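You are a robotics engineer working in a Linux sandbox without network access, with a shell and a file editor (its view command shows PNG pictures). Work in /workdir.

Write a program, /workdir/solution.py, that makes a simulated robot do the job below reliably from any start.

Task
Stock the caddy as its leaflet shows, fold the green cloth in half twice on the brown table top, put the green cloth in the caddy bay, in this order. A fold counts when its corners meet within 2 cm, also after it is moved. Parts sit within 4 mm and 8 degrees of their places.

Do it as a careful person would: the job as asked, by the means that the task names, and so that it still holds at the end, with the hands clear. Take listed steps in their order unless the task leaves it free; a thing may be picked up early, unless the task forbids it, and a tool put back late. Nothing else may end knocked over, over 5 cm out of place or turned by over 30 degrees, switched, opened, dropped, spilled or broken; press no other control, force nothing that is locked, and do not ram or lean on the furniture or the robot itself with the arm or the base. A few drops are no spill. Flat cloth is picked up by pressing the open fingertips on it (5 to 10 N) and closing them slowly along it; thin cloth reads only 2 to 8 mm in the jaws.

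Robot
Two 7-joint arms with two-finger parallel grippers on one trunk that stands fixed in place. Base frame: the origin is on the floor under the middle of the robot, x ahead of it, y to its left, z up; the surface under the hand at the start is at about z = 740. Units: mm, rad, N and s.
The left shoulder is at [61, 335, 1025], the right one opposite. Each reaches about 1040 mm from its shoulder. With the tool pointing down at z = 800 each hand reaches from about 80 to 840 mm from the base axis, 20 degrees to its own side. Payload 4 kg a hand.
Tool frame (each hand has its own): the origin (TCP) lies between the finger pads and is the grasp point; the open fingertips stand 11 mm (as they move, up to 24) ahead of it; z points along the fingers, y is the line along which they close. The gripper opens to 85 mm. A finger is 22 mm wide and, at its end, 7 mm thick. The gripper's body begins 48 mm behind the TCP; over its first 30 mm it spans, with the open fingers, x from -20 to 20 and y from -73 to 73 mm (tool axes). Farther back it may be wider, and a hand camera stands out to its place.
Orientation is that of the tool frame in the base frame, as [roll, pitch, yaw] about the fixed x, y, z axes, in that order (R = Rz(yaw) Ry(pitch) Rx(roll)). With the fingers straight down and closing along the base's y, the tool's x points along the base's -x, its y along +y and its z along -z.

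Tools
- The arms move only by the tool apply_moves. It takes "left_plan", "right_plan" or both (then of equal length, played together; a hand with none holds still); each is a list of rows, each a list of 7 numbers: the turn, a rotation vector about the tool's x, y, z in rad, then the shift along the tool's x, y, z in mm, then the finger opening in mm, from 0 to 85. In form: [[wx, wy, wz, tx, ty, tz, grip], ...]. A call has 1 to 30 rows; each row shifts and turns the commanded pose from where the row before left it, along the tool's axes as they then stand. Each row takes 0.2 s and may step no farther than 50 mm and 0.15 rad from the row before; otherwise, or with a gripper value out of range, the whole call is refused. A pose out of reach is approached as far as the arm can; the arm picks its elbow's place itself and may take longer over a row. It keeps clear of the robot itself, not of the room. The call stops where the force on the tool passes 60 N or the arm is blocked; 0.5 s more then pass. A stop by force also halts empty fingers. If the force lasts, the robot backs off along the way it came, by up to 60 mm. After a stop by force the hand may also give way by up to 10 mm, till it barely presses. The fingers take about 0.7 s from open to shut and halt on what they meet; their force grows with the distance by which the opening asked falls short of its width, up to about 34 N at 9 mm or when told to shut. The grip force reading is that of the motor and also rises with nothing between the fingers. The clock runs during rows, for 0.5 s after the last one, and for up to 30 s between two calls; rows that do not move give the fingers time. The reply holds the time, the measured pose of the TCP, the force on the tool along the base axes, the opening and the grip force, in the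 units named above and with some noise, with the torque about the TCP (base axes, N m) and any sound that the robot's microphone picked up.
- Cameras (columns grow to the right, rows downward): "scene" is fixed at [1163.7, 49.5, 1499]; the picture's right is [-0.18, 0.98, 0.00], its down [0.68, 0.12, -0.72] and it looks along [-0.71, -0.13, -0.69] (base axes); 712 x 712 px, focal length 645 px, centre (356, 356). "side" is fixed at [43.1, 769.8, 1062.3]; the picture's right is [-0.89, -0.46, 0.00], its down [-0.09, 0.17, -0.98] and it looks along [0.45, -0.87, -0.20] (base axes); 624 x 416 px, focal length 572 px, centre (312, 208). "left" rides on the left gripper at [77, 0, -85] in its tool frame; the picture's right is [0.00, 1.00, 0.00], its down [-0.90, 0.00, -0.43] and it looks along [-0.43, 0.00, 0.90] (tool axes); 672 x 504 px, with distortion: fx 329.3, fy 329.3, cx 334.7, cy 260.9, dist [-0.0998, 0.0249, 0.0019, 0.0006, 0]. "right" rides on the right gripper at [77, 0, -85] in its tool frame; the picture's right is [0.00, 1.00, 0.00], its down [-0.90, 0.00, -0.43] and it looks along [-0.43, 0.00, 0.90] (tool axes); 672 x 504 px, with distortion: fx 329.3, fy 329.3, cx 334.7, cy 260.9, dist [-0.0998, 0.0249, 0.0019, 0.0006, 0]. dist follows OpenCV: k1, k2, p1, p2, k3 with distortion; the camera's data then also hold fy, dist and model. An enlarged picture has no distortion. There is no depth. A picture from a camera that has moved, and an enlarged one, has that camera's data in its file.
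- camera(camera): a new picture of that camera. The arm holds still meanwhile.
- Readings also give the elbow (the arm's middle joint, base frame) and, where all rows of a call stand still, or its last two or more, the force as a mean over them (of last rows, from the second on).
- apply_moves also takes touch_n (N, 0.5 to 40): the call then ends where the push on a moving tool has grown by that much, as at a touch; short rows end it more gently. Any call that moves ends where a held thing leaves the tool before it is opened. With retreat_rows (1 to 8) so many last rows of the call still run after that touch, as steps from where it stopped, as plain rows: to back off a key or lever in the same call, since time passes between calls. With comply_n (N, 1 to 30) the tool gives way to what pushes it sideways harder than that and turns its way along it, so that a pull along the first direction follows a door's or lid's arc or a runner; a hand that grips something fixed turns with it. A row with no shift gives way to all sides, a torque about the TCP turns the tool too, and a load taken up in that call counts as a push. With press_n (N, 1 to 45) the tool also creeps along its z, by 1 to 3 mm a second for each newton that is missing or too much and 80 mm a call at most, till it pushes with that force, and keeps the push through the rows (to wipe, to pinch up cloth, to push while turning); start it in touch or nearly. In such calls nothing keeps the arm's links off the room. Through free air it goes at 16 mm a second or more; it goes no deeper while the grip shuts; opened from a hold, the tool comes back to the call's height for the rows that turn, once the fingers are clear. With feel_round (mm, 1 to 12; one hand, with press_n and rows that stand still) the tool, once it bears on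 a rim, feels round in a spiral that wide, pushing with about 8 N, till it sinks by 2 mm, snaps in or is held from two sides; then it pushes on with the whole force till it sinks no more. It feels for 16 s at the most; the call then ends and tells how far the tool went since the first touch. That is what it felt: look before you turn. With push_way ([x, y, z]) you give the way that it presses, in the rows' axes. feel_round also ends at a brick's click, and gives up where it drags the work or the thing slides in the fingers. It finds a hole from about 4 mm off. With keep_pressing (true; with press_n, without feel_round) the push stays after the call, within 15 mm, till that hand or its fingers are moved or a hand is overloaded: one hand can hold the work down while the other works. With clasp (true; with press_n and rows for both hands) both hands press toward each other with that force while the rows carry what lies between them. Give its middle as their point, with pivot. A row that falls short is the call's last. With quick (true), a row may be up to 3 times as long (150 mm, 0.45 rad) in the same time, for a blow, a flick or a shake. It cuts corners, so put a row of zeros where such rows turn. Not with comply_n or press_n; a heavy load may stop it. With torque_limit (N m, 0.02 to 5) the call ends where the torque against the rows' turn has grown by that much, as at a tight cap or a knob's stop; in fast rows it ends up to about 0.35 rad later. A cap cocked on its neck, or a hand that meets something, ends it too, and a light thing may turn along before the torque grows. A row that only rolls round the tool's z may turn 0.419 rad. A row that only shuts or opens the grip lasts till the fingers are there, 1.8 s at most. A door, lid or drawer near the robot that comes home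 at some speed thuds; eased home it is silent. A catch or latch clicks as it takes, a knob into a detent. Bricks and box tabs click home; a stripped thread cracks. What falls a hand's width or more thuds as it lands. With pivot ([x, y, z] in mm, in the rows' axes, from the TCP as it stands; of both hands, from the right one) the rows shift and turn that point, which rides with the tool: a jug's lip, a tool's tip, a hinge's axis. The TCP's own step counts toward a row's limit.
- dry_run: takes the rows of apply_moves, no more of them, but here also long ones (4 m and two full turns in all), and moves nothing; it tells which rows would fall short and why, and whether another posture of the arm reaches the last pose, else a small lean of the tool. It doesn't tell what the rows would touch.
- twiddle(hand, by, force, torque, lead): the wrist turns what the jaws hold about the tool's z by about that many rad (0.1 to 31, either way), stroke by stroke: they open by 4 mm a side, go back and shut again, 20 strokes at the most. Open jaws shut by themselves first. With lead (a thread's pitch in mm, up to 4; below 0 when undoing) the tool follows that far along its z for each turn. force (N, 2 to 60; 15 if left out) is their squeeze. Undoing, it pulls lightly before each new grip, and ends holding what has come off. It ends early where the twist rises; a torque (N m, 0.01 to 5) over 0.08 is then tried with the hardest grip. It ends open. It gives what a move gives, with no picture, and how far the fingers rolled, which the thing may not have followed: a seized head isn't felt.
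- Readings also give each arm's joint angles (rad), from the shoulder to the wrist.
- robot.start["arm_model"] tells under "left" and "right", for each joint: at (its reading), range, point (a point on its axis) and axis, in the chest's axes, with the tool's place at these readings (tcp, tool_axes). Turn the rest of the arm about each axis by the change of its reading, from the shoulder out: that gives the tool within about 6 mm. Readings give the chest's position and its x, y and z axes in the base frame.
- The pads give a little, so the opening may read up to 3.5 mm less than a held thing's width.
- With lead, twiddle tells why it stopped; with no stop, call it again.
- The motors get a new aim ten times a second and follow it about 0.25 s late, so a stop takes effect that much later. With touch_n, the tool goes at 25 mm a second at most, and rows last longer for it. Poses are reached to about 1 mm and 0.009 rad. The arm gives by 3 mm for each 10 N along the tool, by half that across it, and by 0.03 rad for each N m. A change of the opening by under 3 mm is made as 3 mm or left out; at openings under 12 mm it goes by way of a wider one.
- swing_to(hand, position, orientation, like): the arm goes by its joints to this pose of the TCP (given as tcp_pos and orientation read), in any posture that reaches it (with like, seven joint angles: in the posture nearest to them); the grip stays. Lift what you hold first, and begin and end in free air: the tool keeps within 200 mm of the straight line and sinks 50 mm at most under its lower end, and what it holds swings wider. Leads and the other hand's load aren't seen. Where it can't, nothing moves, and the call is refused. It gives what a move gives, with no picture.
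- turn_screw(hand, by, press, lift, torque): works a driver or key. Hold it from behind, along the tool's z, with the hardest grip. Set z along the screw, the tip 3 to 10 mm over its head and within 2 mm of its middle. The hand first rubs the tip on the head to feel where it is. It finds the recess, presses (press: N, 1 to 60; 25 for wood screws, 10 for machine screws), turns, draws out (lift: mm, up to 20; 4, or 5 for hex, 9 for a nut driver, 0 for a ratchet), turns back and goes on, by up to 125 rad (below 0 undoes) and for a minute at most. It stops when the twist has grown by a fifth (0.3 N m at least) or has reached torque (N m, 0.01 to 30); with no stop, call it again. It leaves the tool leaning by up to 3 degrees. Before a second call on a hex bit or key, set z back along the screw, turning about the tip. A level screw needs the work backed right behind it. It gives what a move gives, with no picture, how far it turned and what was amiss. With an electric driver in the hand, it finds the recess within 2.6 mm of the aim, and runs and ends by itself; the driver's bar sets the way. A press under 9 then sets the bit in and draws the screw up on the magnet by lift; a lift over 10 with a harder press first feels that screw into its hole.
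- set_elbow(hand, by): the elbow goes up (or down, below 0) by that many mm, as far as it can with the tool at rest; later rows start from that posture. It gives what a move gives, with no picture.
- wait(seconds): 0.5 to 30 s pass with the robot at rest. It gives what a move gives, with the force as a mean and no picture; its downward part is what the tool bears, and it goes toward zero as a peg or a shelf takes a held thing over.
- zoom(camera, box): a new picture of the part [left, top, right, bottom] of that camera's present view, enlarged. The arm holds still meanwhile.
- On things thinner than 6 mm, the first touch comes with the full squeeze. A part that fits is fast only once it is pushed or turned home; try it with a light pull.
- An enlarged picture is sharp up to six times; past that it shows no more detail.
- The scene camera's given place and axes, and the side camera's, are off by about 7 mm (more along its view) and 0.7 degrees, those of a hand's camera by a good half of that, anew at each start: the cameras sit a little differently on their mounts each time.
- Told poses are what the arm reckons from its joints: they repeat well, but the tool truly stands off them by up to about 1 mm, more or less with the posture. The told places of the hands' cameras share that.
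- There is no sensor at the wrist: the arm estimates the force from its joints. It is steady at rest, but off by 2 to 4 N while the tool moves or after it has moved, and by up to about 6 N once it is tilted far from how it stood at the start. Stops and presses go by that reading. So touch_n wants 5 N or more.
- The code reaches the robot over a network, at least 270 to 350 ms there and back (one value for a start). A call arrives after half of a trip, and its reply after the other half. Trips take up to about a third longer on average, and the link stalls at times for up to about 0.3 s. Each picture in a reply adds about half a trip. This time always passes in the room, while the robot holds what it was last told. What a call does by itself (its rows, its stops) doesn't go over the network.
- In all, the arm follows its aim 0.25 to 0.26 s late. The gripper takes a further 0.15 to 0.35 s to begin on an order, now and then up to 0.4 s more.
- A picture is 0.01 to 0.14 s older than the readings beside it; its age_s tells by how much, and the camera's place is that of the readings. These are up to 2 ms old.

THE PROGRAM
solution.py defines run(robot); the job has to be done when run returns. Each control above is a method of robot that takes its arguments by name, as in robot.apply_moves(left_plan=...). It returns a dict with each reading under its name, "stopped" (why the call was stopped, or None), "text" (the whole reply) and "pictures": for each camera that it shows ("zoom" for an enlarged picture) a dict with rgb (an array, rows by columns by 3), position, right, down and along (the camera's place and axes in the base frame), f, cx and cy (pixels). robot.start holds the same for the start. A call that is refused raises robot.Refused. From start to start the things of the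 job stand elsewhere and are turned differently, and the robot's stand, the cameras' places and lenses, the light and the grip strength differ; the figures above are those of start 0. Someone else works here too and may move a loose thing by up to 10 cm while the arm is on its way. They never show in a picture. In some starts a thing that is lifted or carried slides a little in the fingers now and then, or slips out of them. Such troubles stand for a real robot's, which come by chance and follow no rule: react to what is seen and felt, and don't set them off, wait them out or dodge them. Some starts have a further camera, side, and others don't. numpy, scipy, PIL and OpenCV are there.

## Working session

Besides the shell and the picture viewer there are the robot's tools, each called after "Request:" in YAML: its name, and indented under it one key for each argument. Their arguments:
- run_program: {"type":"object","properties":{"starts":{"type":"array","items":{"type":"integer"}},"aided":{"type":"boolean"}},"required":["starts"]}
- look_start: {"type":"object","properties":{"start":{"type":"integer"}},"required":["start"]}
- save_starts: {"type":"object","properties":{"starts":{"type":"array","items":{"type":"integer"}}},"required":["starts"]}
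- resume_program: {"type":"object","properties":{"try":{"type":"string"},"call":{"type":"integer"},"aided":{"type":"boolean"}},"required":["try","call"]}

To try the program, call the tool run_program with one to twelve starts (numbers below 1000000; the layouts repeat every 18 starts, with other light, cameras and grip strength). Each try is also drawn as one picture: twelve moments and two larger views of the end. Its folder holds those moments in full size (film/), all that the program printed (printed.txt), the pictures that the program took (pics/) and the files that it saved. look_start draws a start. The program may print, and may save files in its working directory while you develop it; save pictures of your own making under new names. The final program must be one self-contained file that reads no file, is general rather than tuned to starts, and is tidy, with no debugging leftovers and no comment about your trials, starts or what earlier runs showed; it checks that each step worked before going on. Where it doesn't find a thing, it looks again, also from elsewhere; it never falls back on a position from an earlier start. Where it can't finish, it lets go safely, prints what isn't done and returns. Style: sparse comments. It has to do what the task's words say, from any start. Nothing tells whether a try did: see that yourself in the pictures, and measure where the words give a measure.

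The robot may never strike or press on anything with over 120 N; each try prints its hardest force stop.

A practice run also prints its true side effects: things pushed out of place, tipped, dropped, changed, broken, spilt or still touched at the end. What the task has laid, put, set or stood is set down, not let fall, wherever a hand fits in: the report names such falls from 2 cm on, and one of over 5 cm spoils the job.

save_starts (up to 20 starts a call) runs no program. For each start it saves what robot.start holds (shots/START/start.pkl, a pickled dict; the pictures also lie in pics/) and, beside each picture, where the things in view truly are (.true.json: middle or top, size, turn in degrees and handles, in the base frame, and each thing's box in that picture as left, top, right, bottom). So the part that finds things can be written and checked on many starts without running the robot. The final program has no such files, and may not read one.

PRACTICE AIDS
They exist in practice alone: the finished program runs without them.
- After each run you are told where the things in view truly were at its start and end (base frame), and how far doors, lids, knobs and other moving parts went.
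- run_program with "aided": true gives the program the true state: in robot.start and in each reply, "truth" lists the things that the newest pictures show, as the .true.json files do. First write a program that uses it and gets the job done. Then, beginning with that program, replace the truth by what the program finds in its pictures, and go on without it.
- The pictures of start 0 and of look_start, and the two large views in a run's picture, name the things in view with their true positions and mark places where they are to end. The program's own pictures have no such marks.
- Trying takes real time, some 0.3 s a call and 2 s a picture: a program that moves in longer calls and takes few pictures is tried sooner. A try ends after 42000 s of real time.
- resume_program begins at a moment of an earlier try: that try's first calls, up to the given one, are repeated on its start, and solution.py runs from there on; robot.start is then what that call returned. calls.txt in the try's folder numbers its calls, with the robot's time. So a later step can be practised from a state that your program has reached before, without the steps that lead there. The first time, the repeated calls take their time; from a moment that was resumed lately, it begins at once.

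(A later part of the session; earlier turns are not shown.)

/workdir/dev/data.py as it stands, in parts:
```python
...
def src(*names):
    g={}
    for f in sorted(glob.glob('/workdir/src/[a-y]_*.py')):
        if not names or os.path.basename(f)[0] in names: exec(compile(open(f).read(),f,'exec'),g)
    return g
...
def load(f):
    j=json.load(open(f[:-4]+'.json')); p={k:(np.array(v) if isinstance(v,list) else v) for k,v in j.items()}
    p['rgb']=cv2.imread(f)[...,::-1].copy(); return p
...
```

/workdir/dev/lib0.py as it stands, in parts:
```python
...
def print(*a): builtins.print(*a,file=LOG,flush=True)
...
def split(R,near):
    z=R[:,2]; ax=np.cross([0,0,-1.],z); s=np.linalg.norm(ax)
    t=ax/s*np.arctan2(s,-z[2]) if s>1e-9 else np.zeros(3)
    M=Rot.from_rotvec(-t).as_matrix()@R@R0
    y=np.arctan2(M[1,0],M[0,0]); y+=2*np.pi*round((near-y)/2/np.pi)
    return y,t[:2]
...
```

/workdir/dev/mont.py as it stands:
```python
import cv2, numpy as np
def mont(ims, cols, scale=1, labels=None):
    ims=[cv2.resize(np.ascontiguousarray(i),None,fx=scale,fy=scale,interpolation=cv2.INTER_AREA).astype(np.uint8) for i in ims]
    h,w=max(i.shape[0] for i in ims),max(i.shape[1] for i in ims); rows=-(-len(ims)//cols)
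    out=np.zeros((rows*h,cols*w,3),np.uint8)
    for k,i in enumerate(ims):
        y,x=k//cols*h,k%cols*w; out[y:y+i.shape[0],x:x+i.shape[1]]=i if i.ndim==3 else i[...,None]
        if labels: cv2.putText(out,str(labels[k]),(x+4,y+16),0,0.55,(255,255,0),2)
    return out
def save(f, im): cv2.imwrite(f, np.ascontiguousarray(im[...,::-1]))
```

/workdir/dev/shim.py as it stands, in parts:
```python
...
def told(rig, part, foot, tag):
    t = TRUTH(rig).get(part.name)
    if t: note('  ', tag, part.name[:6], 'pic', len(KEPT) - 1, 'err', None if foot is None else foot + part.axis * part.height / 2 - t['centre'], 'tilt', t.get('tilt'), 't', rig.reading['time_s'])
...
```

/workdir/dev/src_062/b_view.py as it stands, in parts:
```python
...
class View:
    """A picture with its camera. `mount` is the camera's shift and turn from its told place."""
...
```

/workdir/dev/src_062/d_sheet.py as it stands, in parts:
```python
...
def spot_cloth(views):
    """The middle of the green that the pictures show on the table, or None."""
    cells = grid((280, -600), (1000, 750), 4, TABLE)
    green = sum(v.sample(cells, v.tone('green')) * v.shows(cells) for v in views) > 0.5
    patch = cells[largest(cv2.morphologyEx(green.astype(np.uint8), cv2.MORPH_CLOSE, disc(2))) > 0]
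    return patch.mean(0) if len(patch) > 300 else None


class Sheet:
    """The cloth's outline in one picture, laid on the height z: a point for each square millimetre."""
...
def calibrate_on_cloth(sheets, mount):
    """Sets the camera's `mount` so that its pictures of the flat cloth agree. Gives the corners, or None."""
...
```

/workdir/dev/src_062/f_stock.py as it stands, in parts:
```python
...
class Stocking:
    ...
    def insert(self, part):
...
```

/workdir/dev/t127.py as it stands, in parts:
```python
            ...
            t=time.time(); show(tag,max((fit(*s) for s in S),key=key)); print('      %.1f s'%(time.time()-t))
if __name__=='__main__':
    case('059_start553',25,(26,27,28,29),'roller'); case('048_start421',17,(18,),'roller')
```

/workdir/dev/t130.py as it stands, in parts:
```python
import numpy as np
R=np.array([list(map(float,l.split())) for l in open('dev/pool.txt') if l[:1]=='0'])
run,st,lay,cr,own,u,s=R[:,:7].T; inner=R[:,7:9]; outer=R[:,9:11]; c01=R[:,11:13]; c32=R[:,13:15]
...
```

View /workdir/dev/a.png

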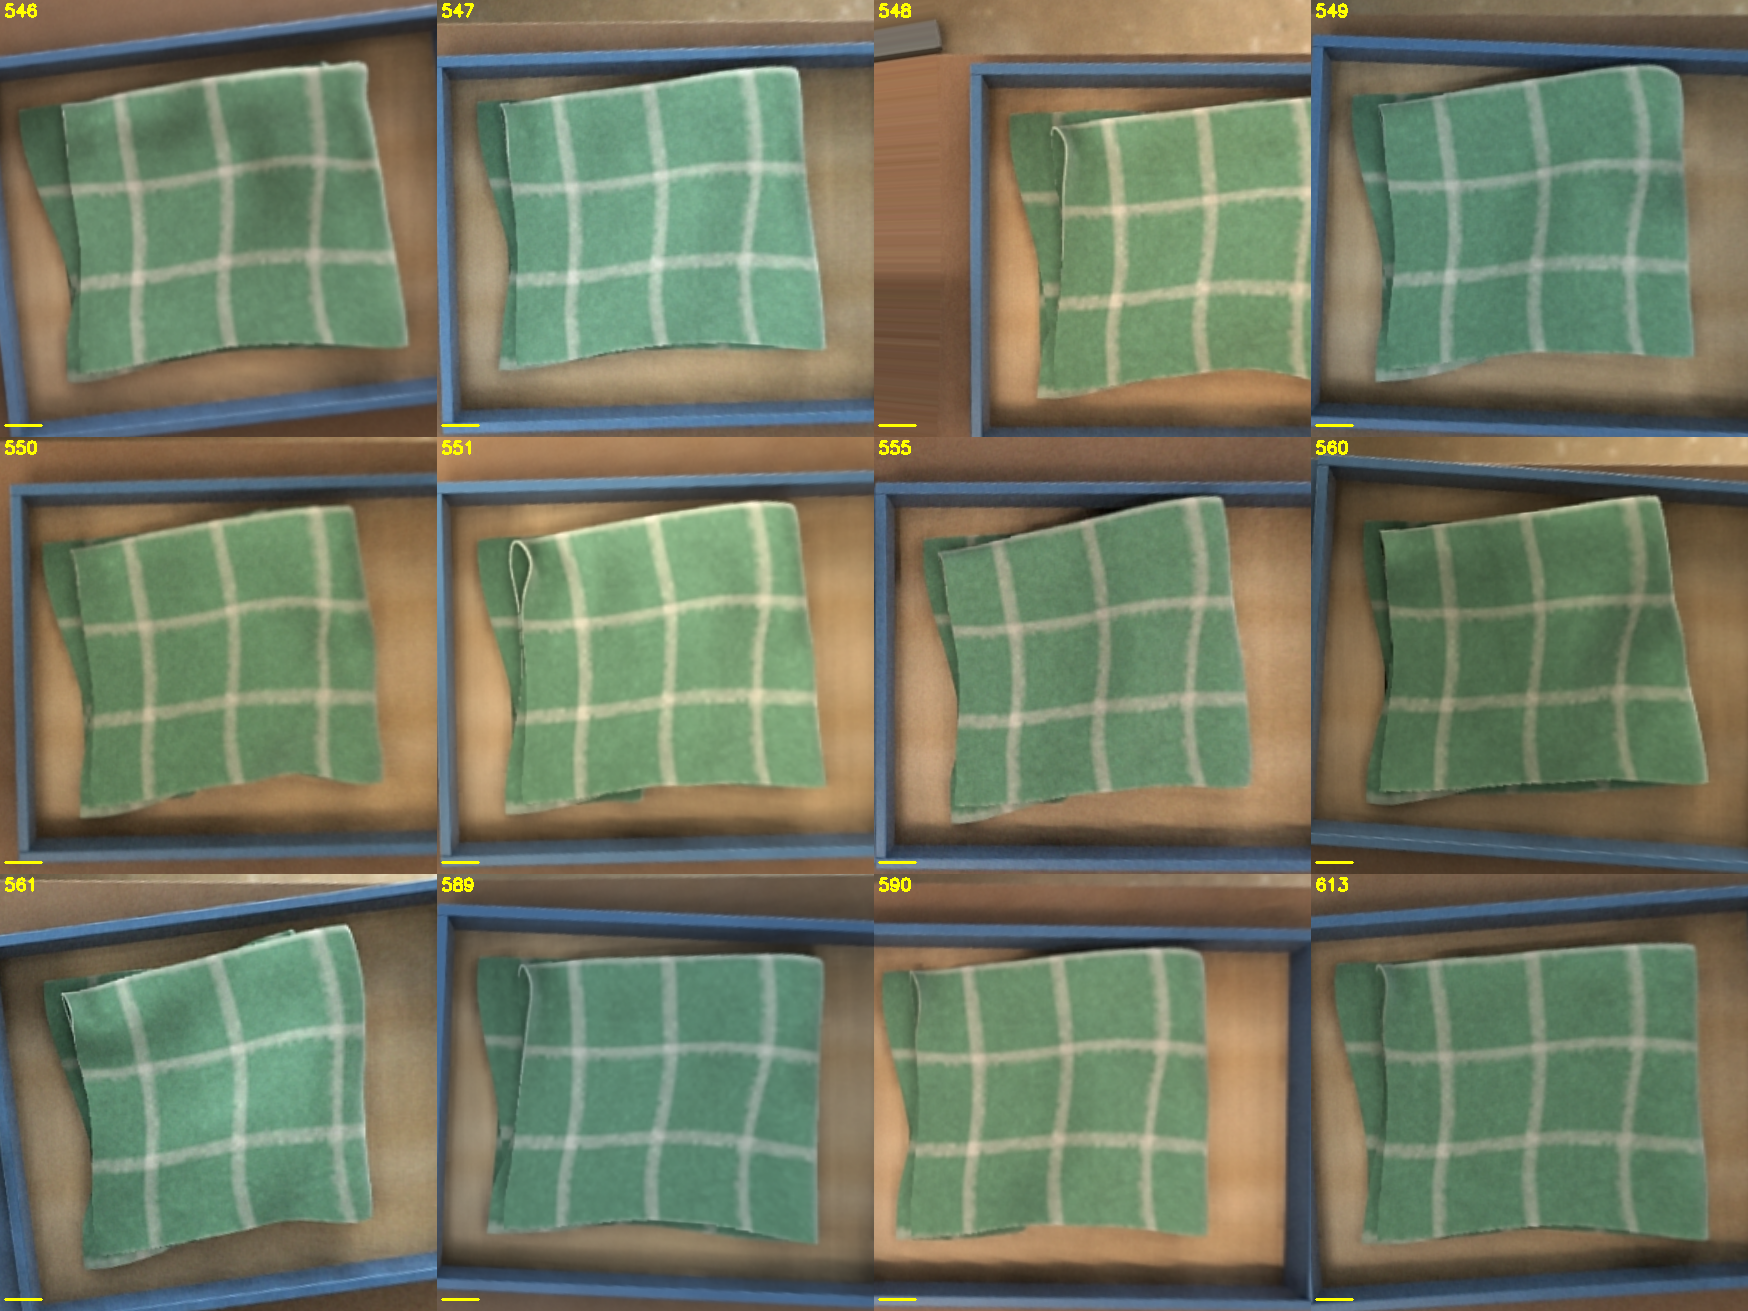

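```bash
cd /workdir; for r in runs/062_*; do echo $r $(stat -c %y $r/solution.py | cut -c12-19) $(ls -t --time-style=+%T -l $r/pics | awk 'NR==2{a=$6} END{print $6,a}'); done; cat dev/shim.py; cat dev/data.py
```

```text
runs/062_start546 03:29:29 00:00:00 00:00:00
runs/062_start547 03:29:28 00:00:00 00:00:00
runs/062_start548 03:30:34 00:00:00 00:00:00
runs/062_start549 03:30:36 00:00:00 00:00:00
runs/062_start550 03:29:29 00:00:00 00:00:00
runs/062_start551 03:30:34 00:00:00 00:00:00
runs/062_start555 03:29:30 00:00:00 00:00:00
runs/062_start560 03:29:29 00:00:00 00:00:00
runs/062_start561 03:29:29 00:00:00 00:00:00
runs/062_start589 03:30:34 00:00:00 00:00:00
runs/062_start590 03:30:31 00:00:00 00:00:00
runs/062_start613 03:30:33 00:00:00 00:00:00
# ---- dev shim
import builtins, time, pickle
np.set_printoptions(precision=1, suppress=True, linewidth=200)
LOG = open('log.txt', 'w'); T0 = time.time(); KEPT = []; _TR = {}
def note(*a): builtins.print(*a, file=LOG, flush=True)
def TRUTH(rig):
    for t in rig.reading.get('truth') or []: _TR[t['name']] = t
    return _TR
def keep(arm, picture):
    KEPT.append(dict(hand=arm.name, pic={k: v for k, v in picture.items() if k != 'rgb'}, mount=arm.mount.copy(), width=arm.width,
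                     pos=arm.position, axes=arm.axes, time=arm.rig.reading['time_s'], truth={k: v for k, v in TRUTH(arm.rig).items() if 'mailer' not in k}))
    pickle.dump(KEPT, open('kept.pkl', 'wb'))
def told(rig, part, foot, tag):
    t = TRUTH(rig).get(part.name)
    if t: note('  ', tag, part.name[:6], 'pic', len(KEPT) - 1, 'err', None if foot is None else foot + part.axis * part.height / 2 - t['centre'], 'tilt', t.get('tilt'), 't', rig.reading['time_s'])
LAY={0: [440, 133, 1047], 1: [513, 178, 1006], 2: [452, 84, 1089], 3: [518, 167, 1016], 4: [451, 91, 1085], 5: [507, 197, 997], 6: [376, 18, 991], 7: [498, 218, 982], 8: [450, 91, 1073], 9: [456, 56, 983], 10: [453, 77, 1071], 11: [376, -6, 1084], 12: [534, 100, 1018], 13: [375, 29, 1032], 14: [512, 181, 1012], 15: [432, 159, 1090], 16: [453, 82, 1039], 17: [376, 10, 1022]}
def layout(robot):
    p=np.array(robot.start['left_tcp_pos']); return min(LAY,key=lambda k:np.linalg.norm(p-LAY[k]))
def true_corners(rig): return np.array(TRUTH(rig)['green cloth']['own_corners'])
def gaps(rig, tag):
    if 'green cloth' not in TRUTH(rig): return note(tag, 't', rig.reading['time_s'])
    C = true_corners(rig); t = TRUTH(rig)['green cloth']
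    note(tag, C.astype(int).tolist(), np.array([np.linalg.norm(C[i]-C[j]) for i, j in [(0,1),(3,2),(0,3),(1,2),(0,2),(1,3)]]).round().astype(int), t['top_z'], t['lies_open'], 't', rig.reading['time_s'], 'wall', round(time.time()-T0))
def peek(rig, P, half=170, cam='scene'):
    pic = rig.robot.start['pictures'].get(cam)
    if pic is None: return
    v = View(pic); u = v.project(P); k = half * v.focal[0] / v.local(P)[2]; H, W = pic['rgb'].shape[:2]
    box = [int(max(0, u[0]-k)), int(max(0, u[1]-k)), int(min(W, u[0]+k)), int(min(H, u[1]+k))]
    if box[2] - box[0] > 20 and box[3] - box[1] > 20: rig.robot.zoom(camera=cam, box=box)
CAD = {0:(570,-308),1:(617,-214),2:(559,-338),3:(586,-272),4:(513,-364),5:(610,-221),6:(521,-358),7:(538,-224),8:(556,-333),9:(604,-321),10:(553,-318),11:(550,-361),12:(587,-319),13:(600,-366),14:(668,-265),15:(571,-253),16:(568,-298),17:(545,-367)}
def layout(rig): return min(CAD, key=lambda k: dist(CAD[k], TRUTH(rig)['blue caddy']['centre']))
def AIDED(rig): return 'green cloth' in TRUTH(rig)
def nadir(arm, p, yaw, tag):
    if not np.isfinite(p).all(): return
    arm.fly(arm.pulled_in(at(p, TABLE + 135) + 77 * heading(yaw)), yaw); arm.look(); note(tag, len(KEPT) - 1, p.round(1).tolist())
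def flap(rig, tag):
    if AIDED(rig):
        arm = rig.right; note('FLAP', tag, ((true_corners(rig) - arm.position) @ arm.axes - 24 * Z).round().astype(int).tolist())
import json,glob,pickle,numpy as np,cv2,sys,os
np.set_printoptions(precision=2,suppress=True,linewidth=200)
sys.path.insert(0,'/workdir/dev')
from mont import mont,save
def src(*names):
    g={}
    for f in sorted(glob.glob('/workdir/src/[a-y]_*.py')):
        if not names or os.path.basename(f)[0] in names: exec(compile(open(f).read(),f,'exec'),g)
    return g
def truth(i):
    T={}
    for f in sorted(glob.glob(f'/workdir/shots/{i}/pics/*.true.json')):
        for t in json.load(open(f))['things']: T[t['name']]=t
    return T
def start(i): return pickle.load(open(f'/workdir/shots/{i}/start.pkl','rb'))
def load(f):
    j=json.load(open(f[:-4]+'.json')); p={k:(np.array(v) if isinstance(v,list) else v) for k,v in j.items()}
    p['rgb']=cv2.imread(f)[...,::-1].copy(); return p
def kept(run):
    K=pickle.load(open(f'/workdir/runs/{run}/kept.pkl','rb'))
    F=[f for f in sorted(glob.glob(f'/workdir/runs/{run}/pics/*.png')) if '/000_' not in f and (f.endswith('left.png') or f.endswith('right.png'))]
    for k,f in zip(K,F): k['pic']['rgb']=cv2.imread(f)[...,::-1].copy(); k['file']=f
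    return K[:len(F)]
```

```bash
cd /workdir; cat > dev/t131.py <<'E'
import sys; sys.path.insert(0,'dev')
from data import *
g=src(); g['note']=lambda *a:None; globals().update(g)
ims=[];lab=[]
for r in sorted(sum((glob.glob(f'runs/{a}_*') for a in sys.argv[1:]),[])):
    fs=sorted(glob.glob(r+'/pics/*left.png'))[4:]
    mid=[f for f in fs if View(load(f)).told[2]<1010]
    if not mid: continue
    f=mid[0]; im=np.array(load(f)['rgb']); ims.append(cv2.resize(im,(470,352),interpolation=cv2.INTER_AREA)); lab.append(r[-3:])
save('dev/b.png',mont(ims,4,1,lab))
E
python3 dev/t131.py 062
```

```text
(no output)
```

View /workdir/dev/b.png

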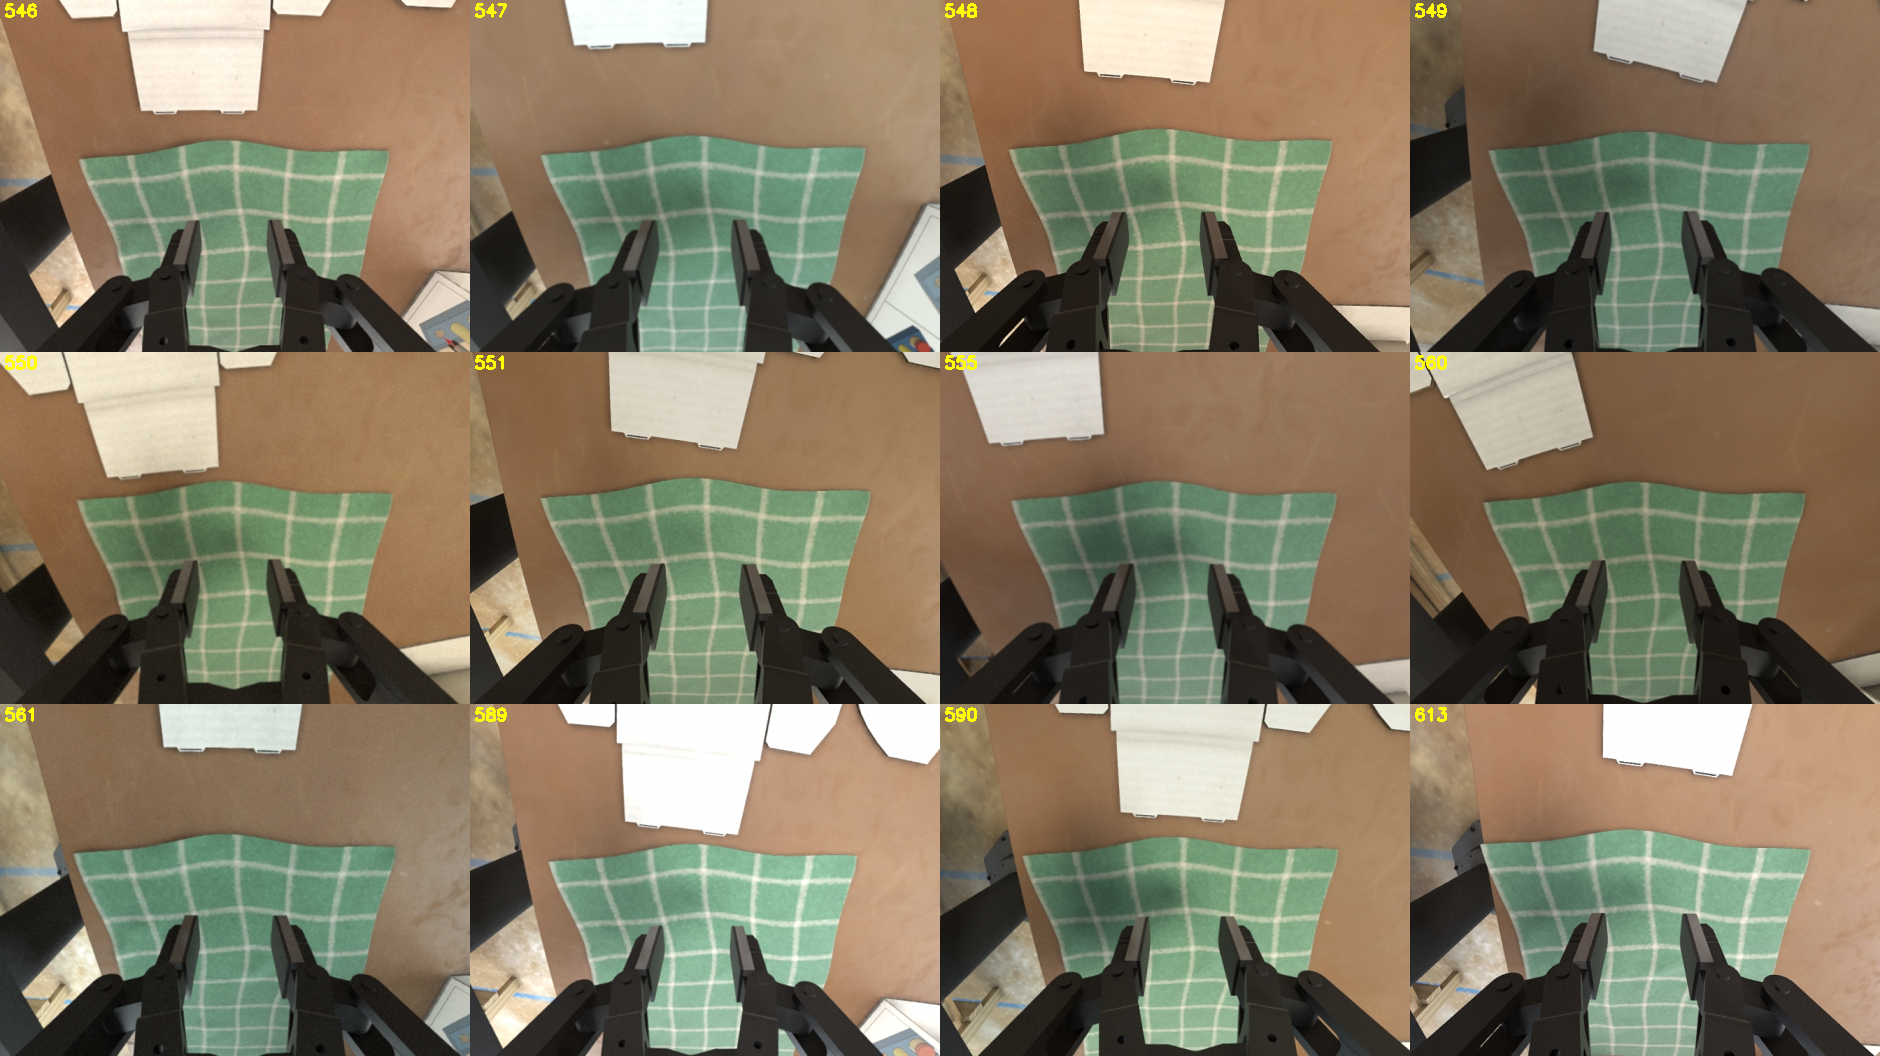

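```bash
cd /workdir; cat > dev/t131.py <<'E'
import sys; sys.path.insert(0,'dev')
from data import *
g=src(); g['note']=lambda *a:None; globals().update(g)
ims=[];lab=[]
for r in sorted(sum((glob.glob(f'runs/{a}_*') for a in sys.argv[1:]),[])):
    fs=sorted(glob.glob(r+'/pics/*left.png'))[4:]
    mid=[f for f in fs if View(load(f)).told[2]<1010]
    if not mid: continue
    f=mid[-1]; im=np.array(load(f)['rgb']); ims.append(cv2.resize(im,(470,352),interpolation=cv2.INTER_AREA)); lab.append(r[-3:])
save('dev/b.png',mont(ims,4,1,lab))
E
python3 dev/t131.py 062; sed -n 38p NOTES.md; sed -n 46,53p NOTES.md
```

```text
(no output)
```

View /workdir/dev/b.png

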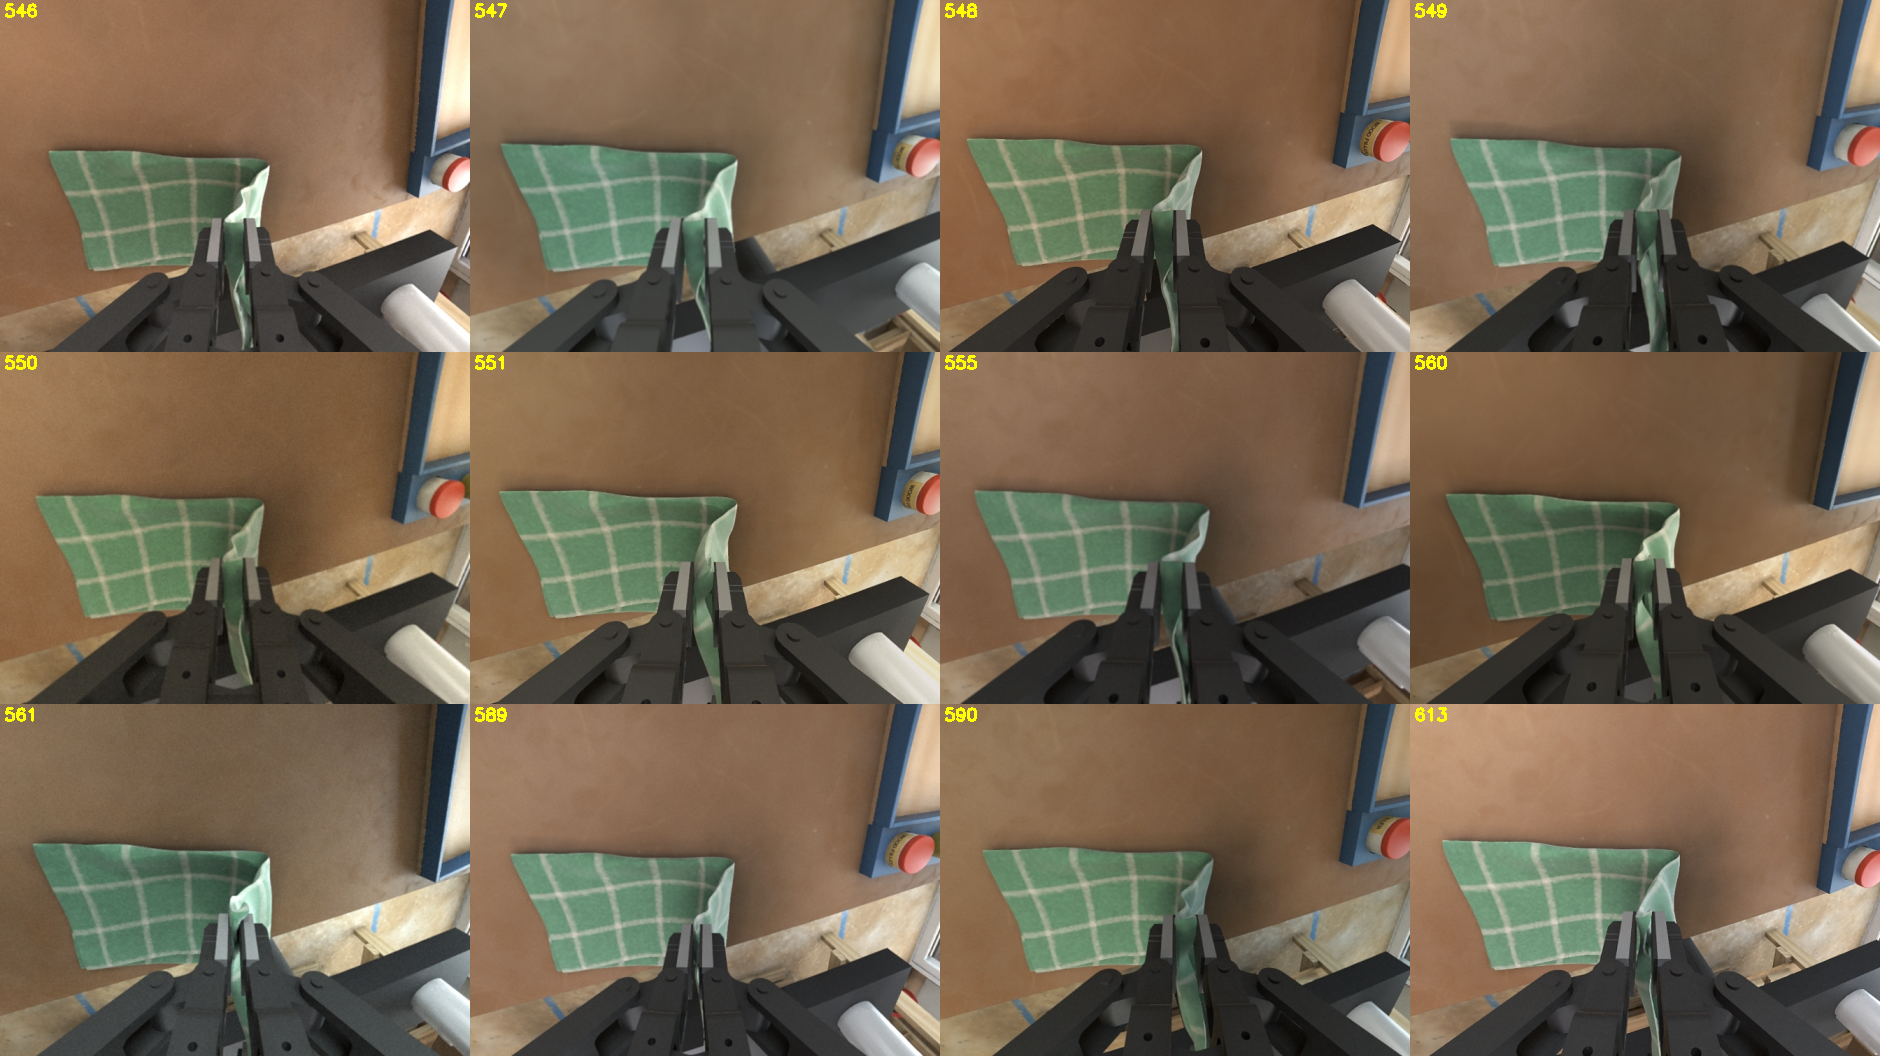

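```bash
cd /workdir; cat > dev/t132.py <<'E'
import sys; sys.path.insert(0,'dev')
from data import *
from multiprocessing import Pool
g=src(); g['note']=lambda *a:None; globals().update(g)
POOL={int(l.split()[1]):list(map(float,l.split()[3:])) for l in open('dev/pool.txt') if l[:1]=='0'}
def one(r):
    try:
        fs=sorted(glob.glob(r+'/pics/*left.png'))[1:]
        P=[load(f) for f in fs]; z=[p['position'][2] for p in P]
        low=[k for k in range(len(P)) if z[k]<1000]
        mount=np.zeros(6)
        k0=low[0]
        tall=[k for k in range(k0) if z[k]>1150][-3:]
        vs=[View(P[k],mount,85) for k in tall]; place=spot_cloth(vs[:1])
        C=calibrate_on_cloth([Sheet(v,place) for v in vs],mount)
        k=[k for k in low if abs(P[k]['along'][2])<0.89 and z[k]>940][-1]
        return r,dict(mount=mount,files=fs,mid=k,flat=C)
    except Exception as e:
        return r,repr(e)
if __name__=='__main__':
    rs=sorted(sum((glob.glob(f'runs/{a}_*') for a in sys.argv[1:]),[]))
    with Pool(os.cpu_count()) as p: D=dict(p.map(one,rs))
    for r,d in D.items(): print(r,d if isinstance(d,str) else (d['mount'],d['mid'],len(d['files'])))
    pickle.dump(D,open('dev/t132.pkl','wb'))
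E
nproc; time python3 dev/t132.py 054 055 058 059 062 2>&1 | tail -62
```

```text
2
runs/054_start486 (array([1.04, 2.39, 5.17, 0.  , 0.  , 0.  ]), 7, 11)
runs/054_start487 (array([-1.46, -2.35, -4.85,  0.  , -0.  , -0.  ]), 9, 13)
runs/054_start488 (array([ 0.91, -1.39,  2.65, -0.  ,  0.  ,  0.  ]), 6, 10)
runs/054_start489 (array([-1.99, -0.68,  6.57, -0.01, -0.  ,  0.  ]), 6, 10)
runs/054_start490 (array([ 5.85,  0.32, -8.95,  0.  ,  0.  , -0.  ]), 6, 10)
runs/054_start491 (array([ 3.19,  0.56, -2.72, -0.  ,  0.  ,  0.  ]), 6, 10)
runs/054_start492 (array([-3.53, -0.44, -0.26,  0.  , -0.  , -0.  ]), 6, 10)
runs/054_start493 (array([ 4.76, -0.46,  1.92,  0.  ,  0.  , -0.  ]), 6, 10)
runs/054_start494 (array([ 0.44, -1.61,  4.87, -0.  ,  0.  , -0.  ]), 6, 10)
runs/054_start495 (array([ 3.22, -1.48,  1.74, -0.01,  0.  , -0.  ]), 6, 10)
runs/054_start496 (array([ 0.5 ,  4.07,  5.66,  0.  , -0.  , -0.  ]), 6, 10)
runs/054_start497 (array([ 0.95, -2.57,  3.59,  0.  ,  0.  , -0.  ]), 6, 10)
runs/055_start498 (array([-1.27,  1.69, -9.77, -0.  , -0.  , -0.  ]), 6, 10)
runs/055_start499 (array([-0.62,  0.88, -8.31, -0.  ,  0.  ,  0.  ]), 6, 10)
runs/055_start500 (array([-4.  ,  1.12, -0.08,  0.  , -0.  , -0.  ]), 6, 10)
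runs/055_start501 (array([0.97, 2.39, 0.67, 0.  , 0.  , 0.  ]), 6, 10)
runs/055_start502 (array([-1.91, -3.81, -3.79,  0.  , -0.  , -0.  ]), 6, 10)
runs/055_start503 (array([-3.74,  2.89,  2.09, -0.  , -0.  , -0.  ]), 6, 10)
runs/055_start504 (array([-4.97, -0.62, -1.26,  0.01, -0.01, -0.  ]), 6, 10)
runs/055_start505 (array([-0.84, -1.12, -3.26,  0.  ,  0.  ,  0.  ]), 9, 13)
runs/055_start506 (array([-0.31, -0.75,  5.7 , -0.  , -0.01, -0.  ]), 6, 10)
runs/055_start507 (array([ 1.18,  2.6 ,  3.26, -0.  ,  0.  ,  0.  ]), 6, 10)
runs/055_start508 (array([ 0.07, -0.5 , -0.65,  0.  , -0.01, -0.  ]), 6, 10)
runs/055_start509 (array([-0.4 , -1.69, -7.81,  0.  ,  0.  ,  0.  ]), 6, 10)
runs/058_start534 (array([-0.79, -1.69,  0.43,  0.  , -0.  , -0.  ]), 6, 10)
runs/058_start535 (array([-1.48,  1.44,  4.96, -0.  ,  0.  ,  0.  ]), 7, 11)
runs/058_start536 (array([ 0.45, -0.99, -4.64, -0.  , -0.  , -0.  ]), 6, 10)
runs/058_start537 (array([-0.3 ,  0.21, -0.89,  0.  ,  0.  ,  0.  ]), 6, 10)
runs/058_start538 (array([ 0.15,  1.76,  5.55, -0.  , -0.  ,  0.  ]), 6, 10)
runs/058_start539 (array([-1.19,  0.65,  4.79, -0.  , -0.  , -0.  ]), 6, 10)
runs/058_start540 (array([-0.59,  3.25, -4.23, -0.  , -0.  , -0.  ]), 6, 10)
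runs/058_start541 (array([-0.4 , -0.5 ,  3.13, -0.01,  0.  ,  0.  ]), 9, 13)
runs/058_start542 (array([-1.84, -0.71, -1.19,  0.  , -0.  , -0.  ]), 6, 10)
runs/058_start543 (array([ 5.28,  1.4 ,  2.86, -0.01, -0.  , -0.  ]), 6, 10)
runs/058_start544 (array([-2.03, -4.24, 11.99, -0.  , -0.  , -0.  ]), 8, 12)
runs/058_start545 (array([-1.04,  0.04, -5.93,  0.  , -0.  , -0.  ]), 6, 10)
runs/059_start552 (array([ 0.06,  0.36,  4.62,  0.  , -0.  , -0.  ]), 6, 13)
runs/059_start553 (array([-2.62,  1.59, -1.58,  0.  ,  0.  ,  0.  ]), 6, 11)
runs/059_start554 (array([-0.07, -1.15,  0.04,  0.  ,  0.  ,  0.  ]), 6, 11)
runs/059_start556 (array([ 0.74, -4.54, -2.37,  0.01,  0.  ,  0.  ]), 6, 11)
runs/059_start557 (array([-1.7 , -0.81, -4.8 , -0.  , -0.  , -0.  ]), 6, 11)
runs/059_start558 (array([ 0.49, -3.12,  2.59,  0.  ,  0.  ,  0.  ]), 6, 11)
runs/059_start559 (array([2.05, 0.24, 7.93, 0.  , 0.  , 0.  ]), 9, 14)
runs/059_start562 (array([ 0.48,  0.46,  5.01,  0.  , -0.  , -0.  ]), 6, 11)
runs/059_start563 (array([ 2.19, -0.96,  1.24,  0.01,  0.  , -0.  ]), 6, 11)
runs/059_start572 (array([ 0.08,  0.83, -2.52, -0.  ,  0.  ,  0.  ]), 6, 11)
runs/059_start577 (array([ 1.02, -0.97, -8.9 ,  0.  ,  0.  ,  0.  ]), 9, 14)
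runs/059_start595 (array([ 2.74, -0.54, -3.88, -0.  ,  0.  ,  0.  ]), 9, 14)
runs/062_start546 (array([ 0.26, -4.49, -6.22,  0.01, -0.  ,  0.  ]), 6, 10)
runs/062_start547 (array([ 4.98, -4.35,  4.58,  0.  ,  0.  ,  0.  ]), 6, 10)
runs/062_start548 (array([ 5.37, -1.16,  2.44,  0.  ,  0.  ,  0.  ]), 6, 10)
runs/062_start549 (array([-0.84, -0.67,  2.26,  0.  ,  0.  ,  0.  ]), 6, 10)
runs/062_start550 (array([ 0.49, -0.38, -3.97, -0.01,  0.01,  0.  ]), 6, 11)
runs/062_start551 (array([ 0.45, -0.64,  6.51, -0.01, -0.  , -0.  ]), 6, 10)
runs/062_start555 (array([ 1.51, -0.39,  3.91,  0.  , -0.  , -0.  ]), 6, 10)
runs/062_start560 (array([ 0.74,  0.23,  2.7 ,  0.  ,  0.  , -0.  ]), 6, 10)
runs/062_start561 (array([-0.12, -0.8 ,  2.7 , -0.01,  0.  ,  0.  ]), 6, 10)
runs/062_start589 (array([ 3.57, -7.84, -9.52,  0.01, -0.  , -0.  ]), 6, 10)
runs/062_start590 (array([-4.92, -2.12, -2.79,  0.  , -0.  , -0.  ]), 6, 10)
runs/062_start613 (array([-0.14,  0.64,  6.66, -0.  , -0.  , -0.  ]), 9, 13)
real	0m42.362s
user	1m7.097s
sys	0m12.563s
```

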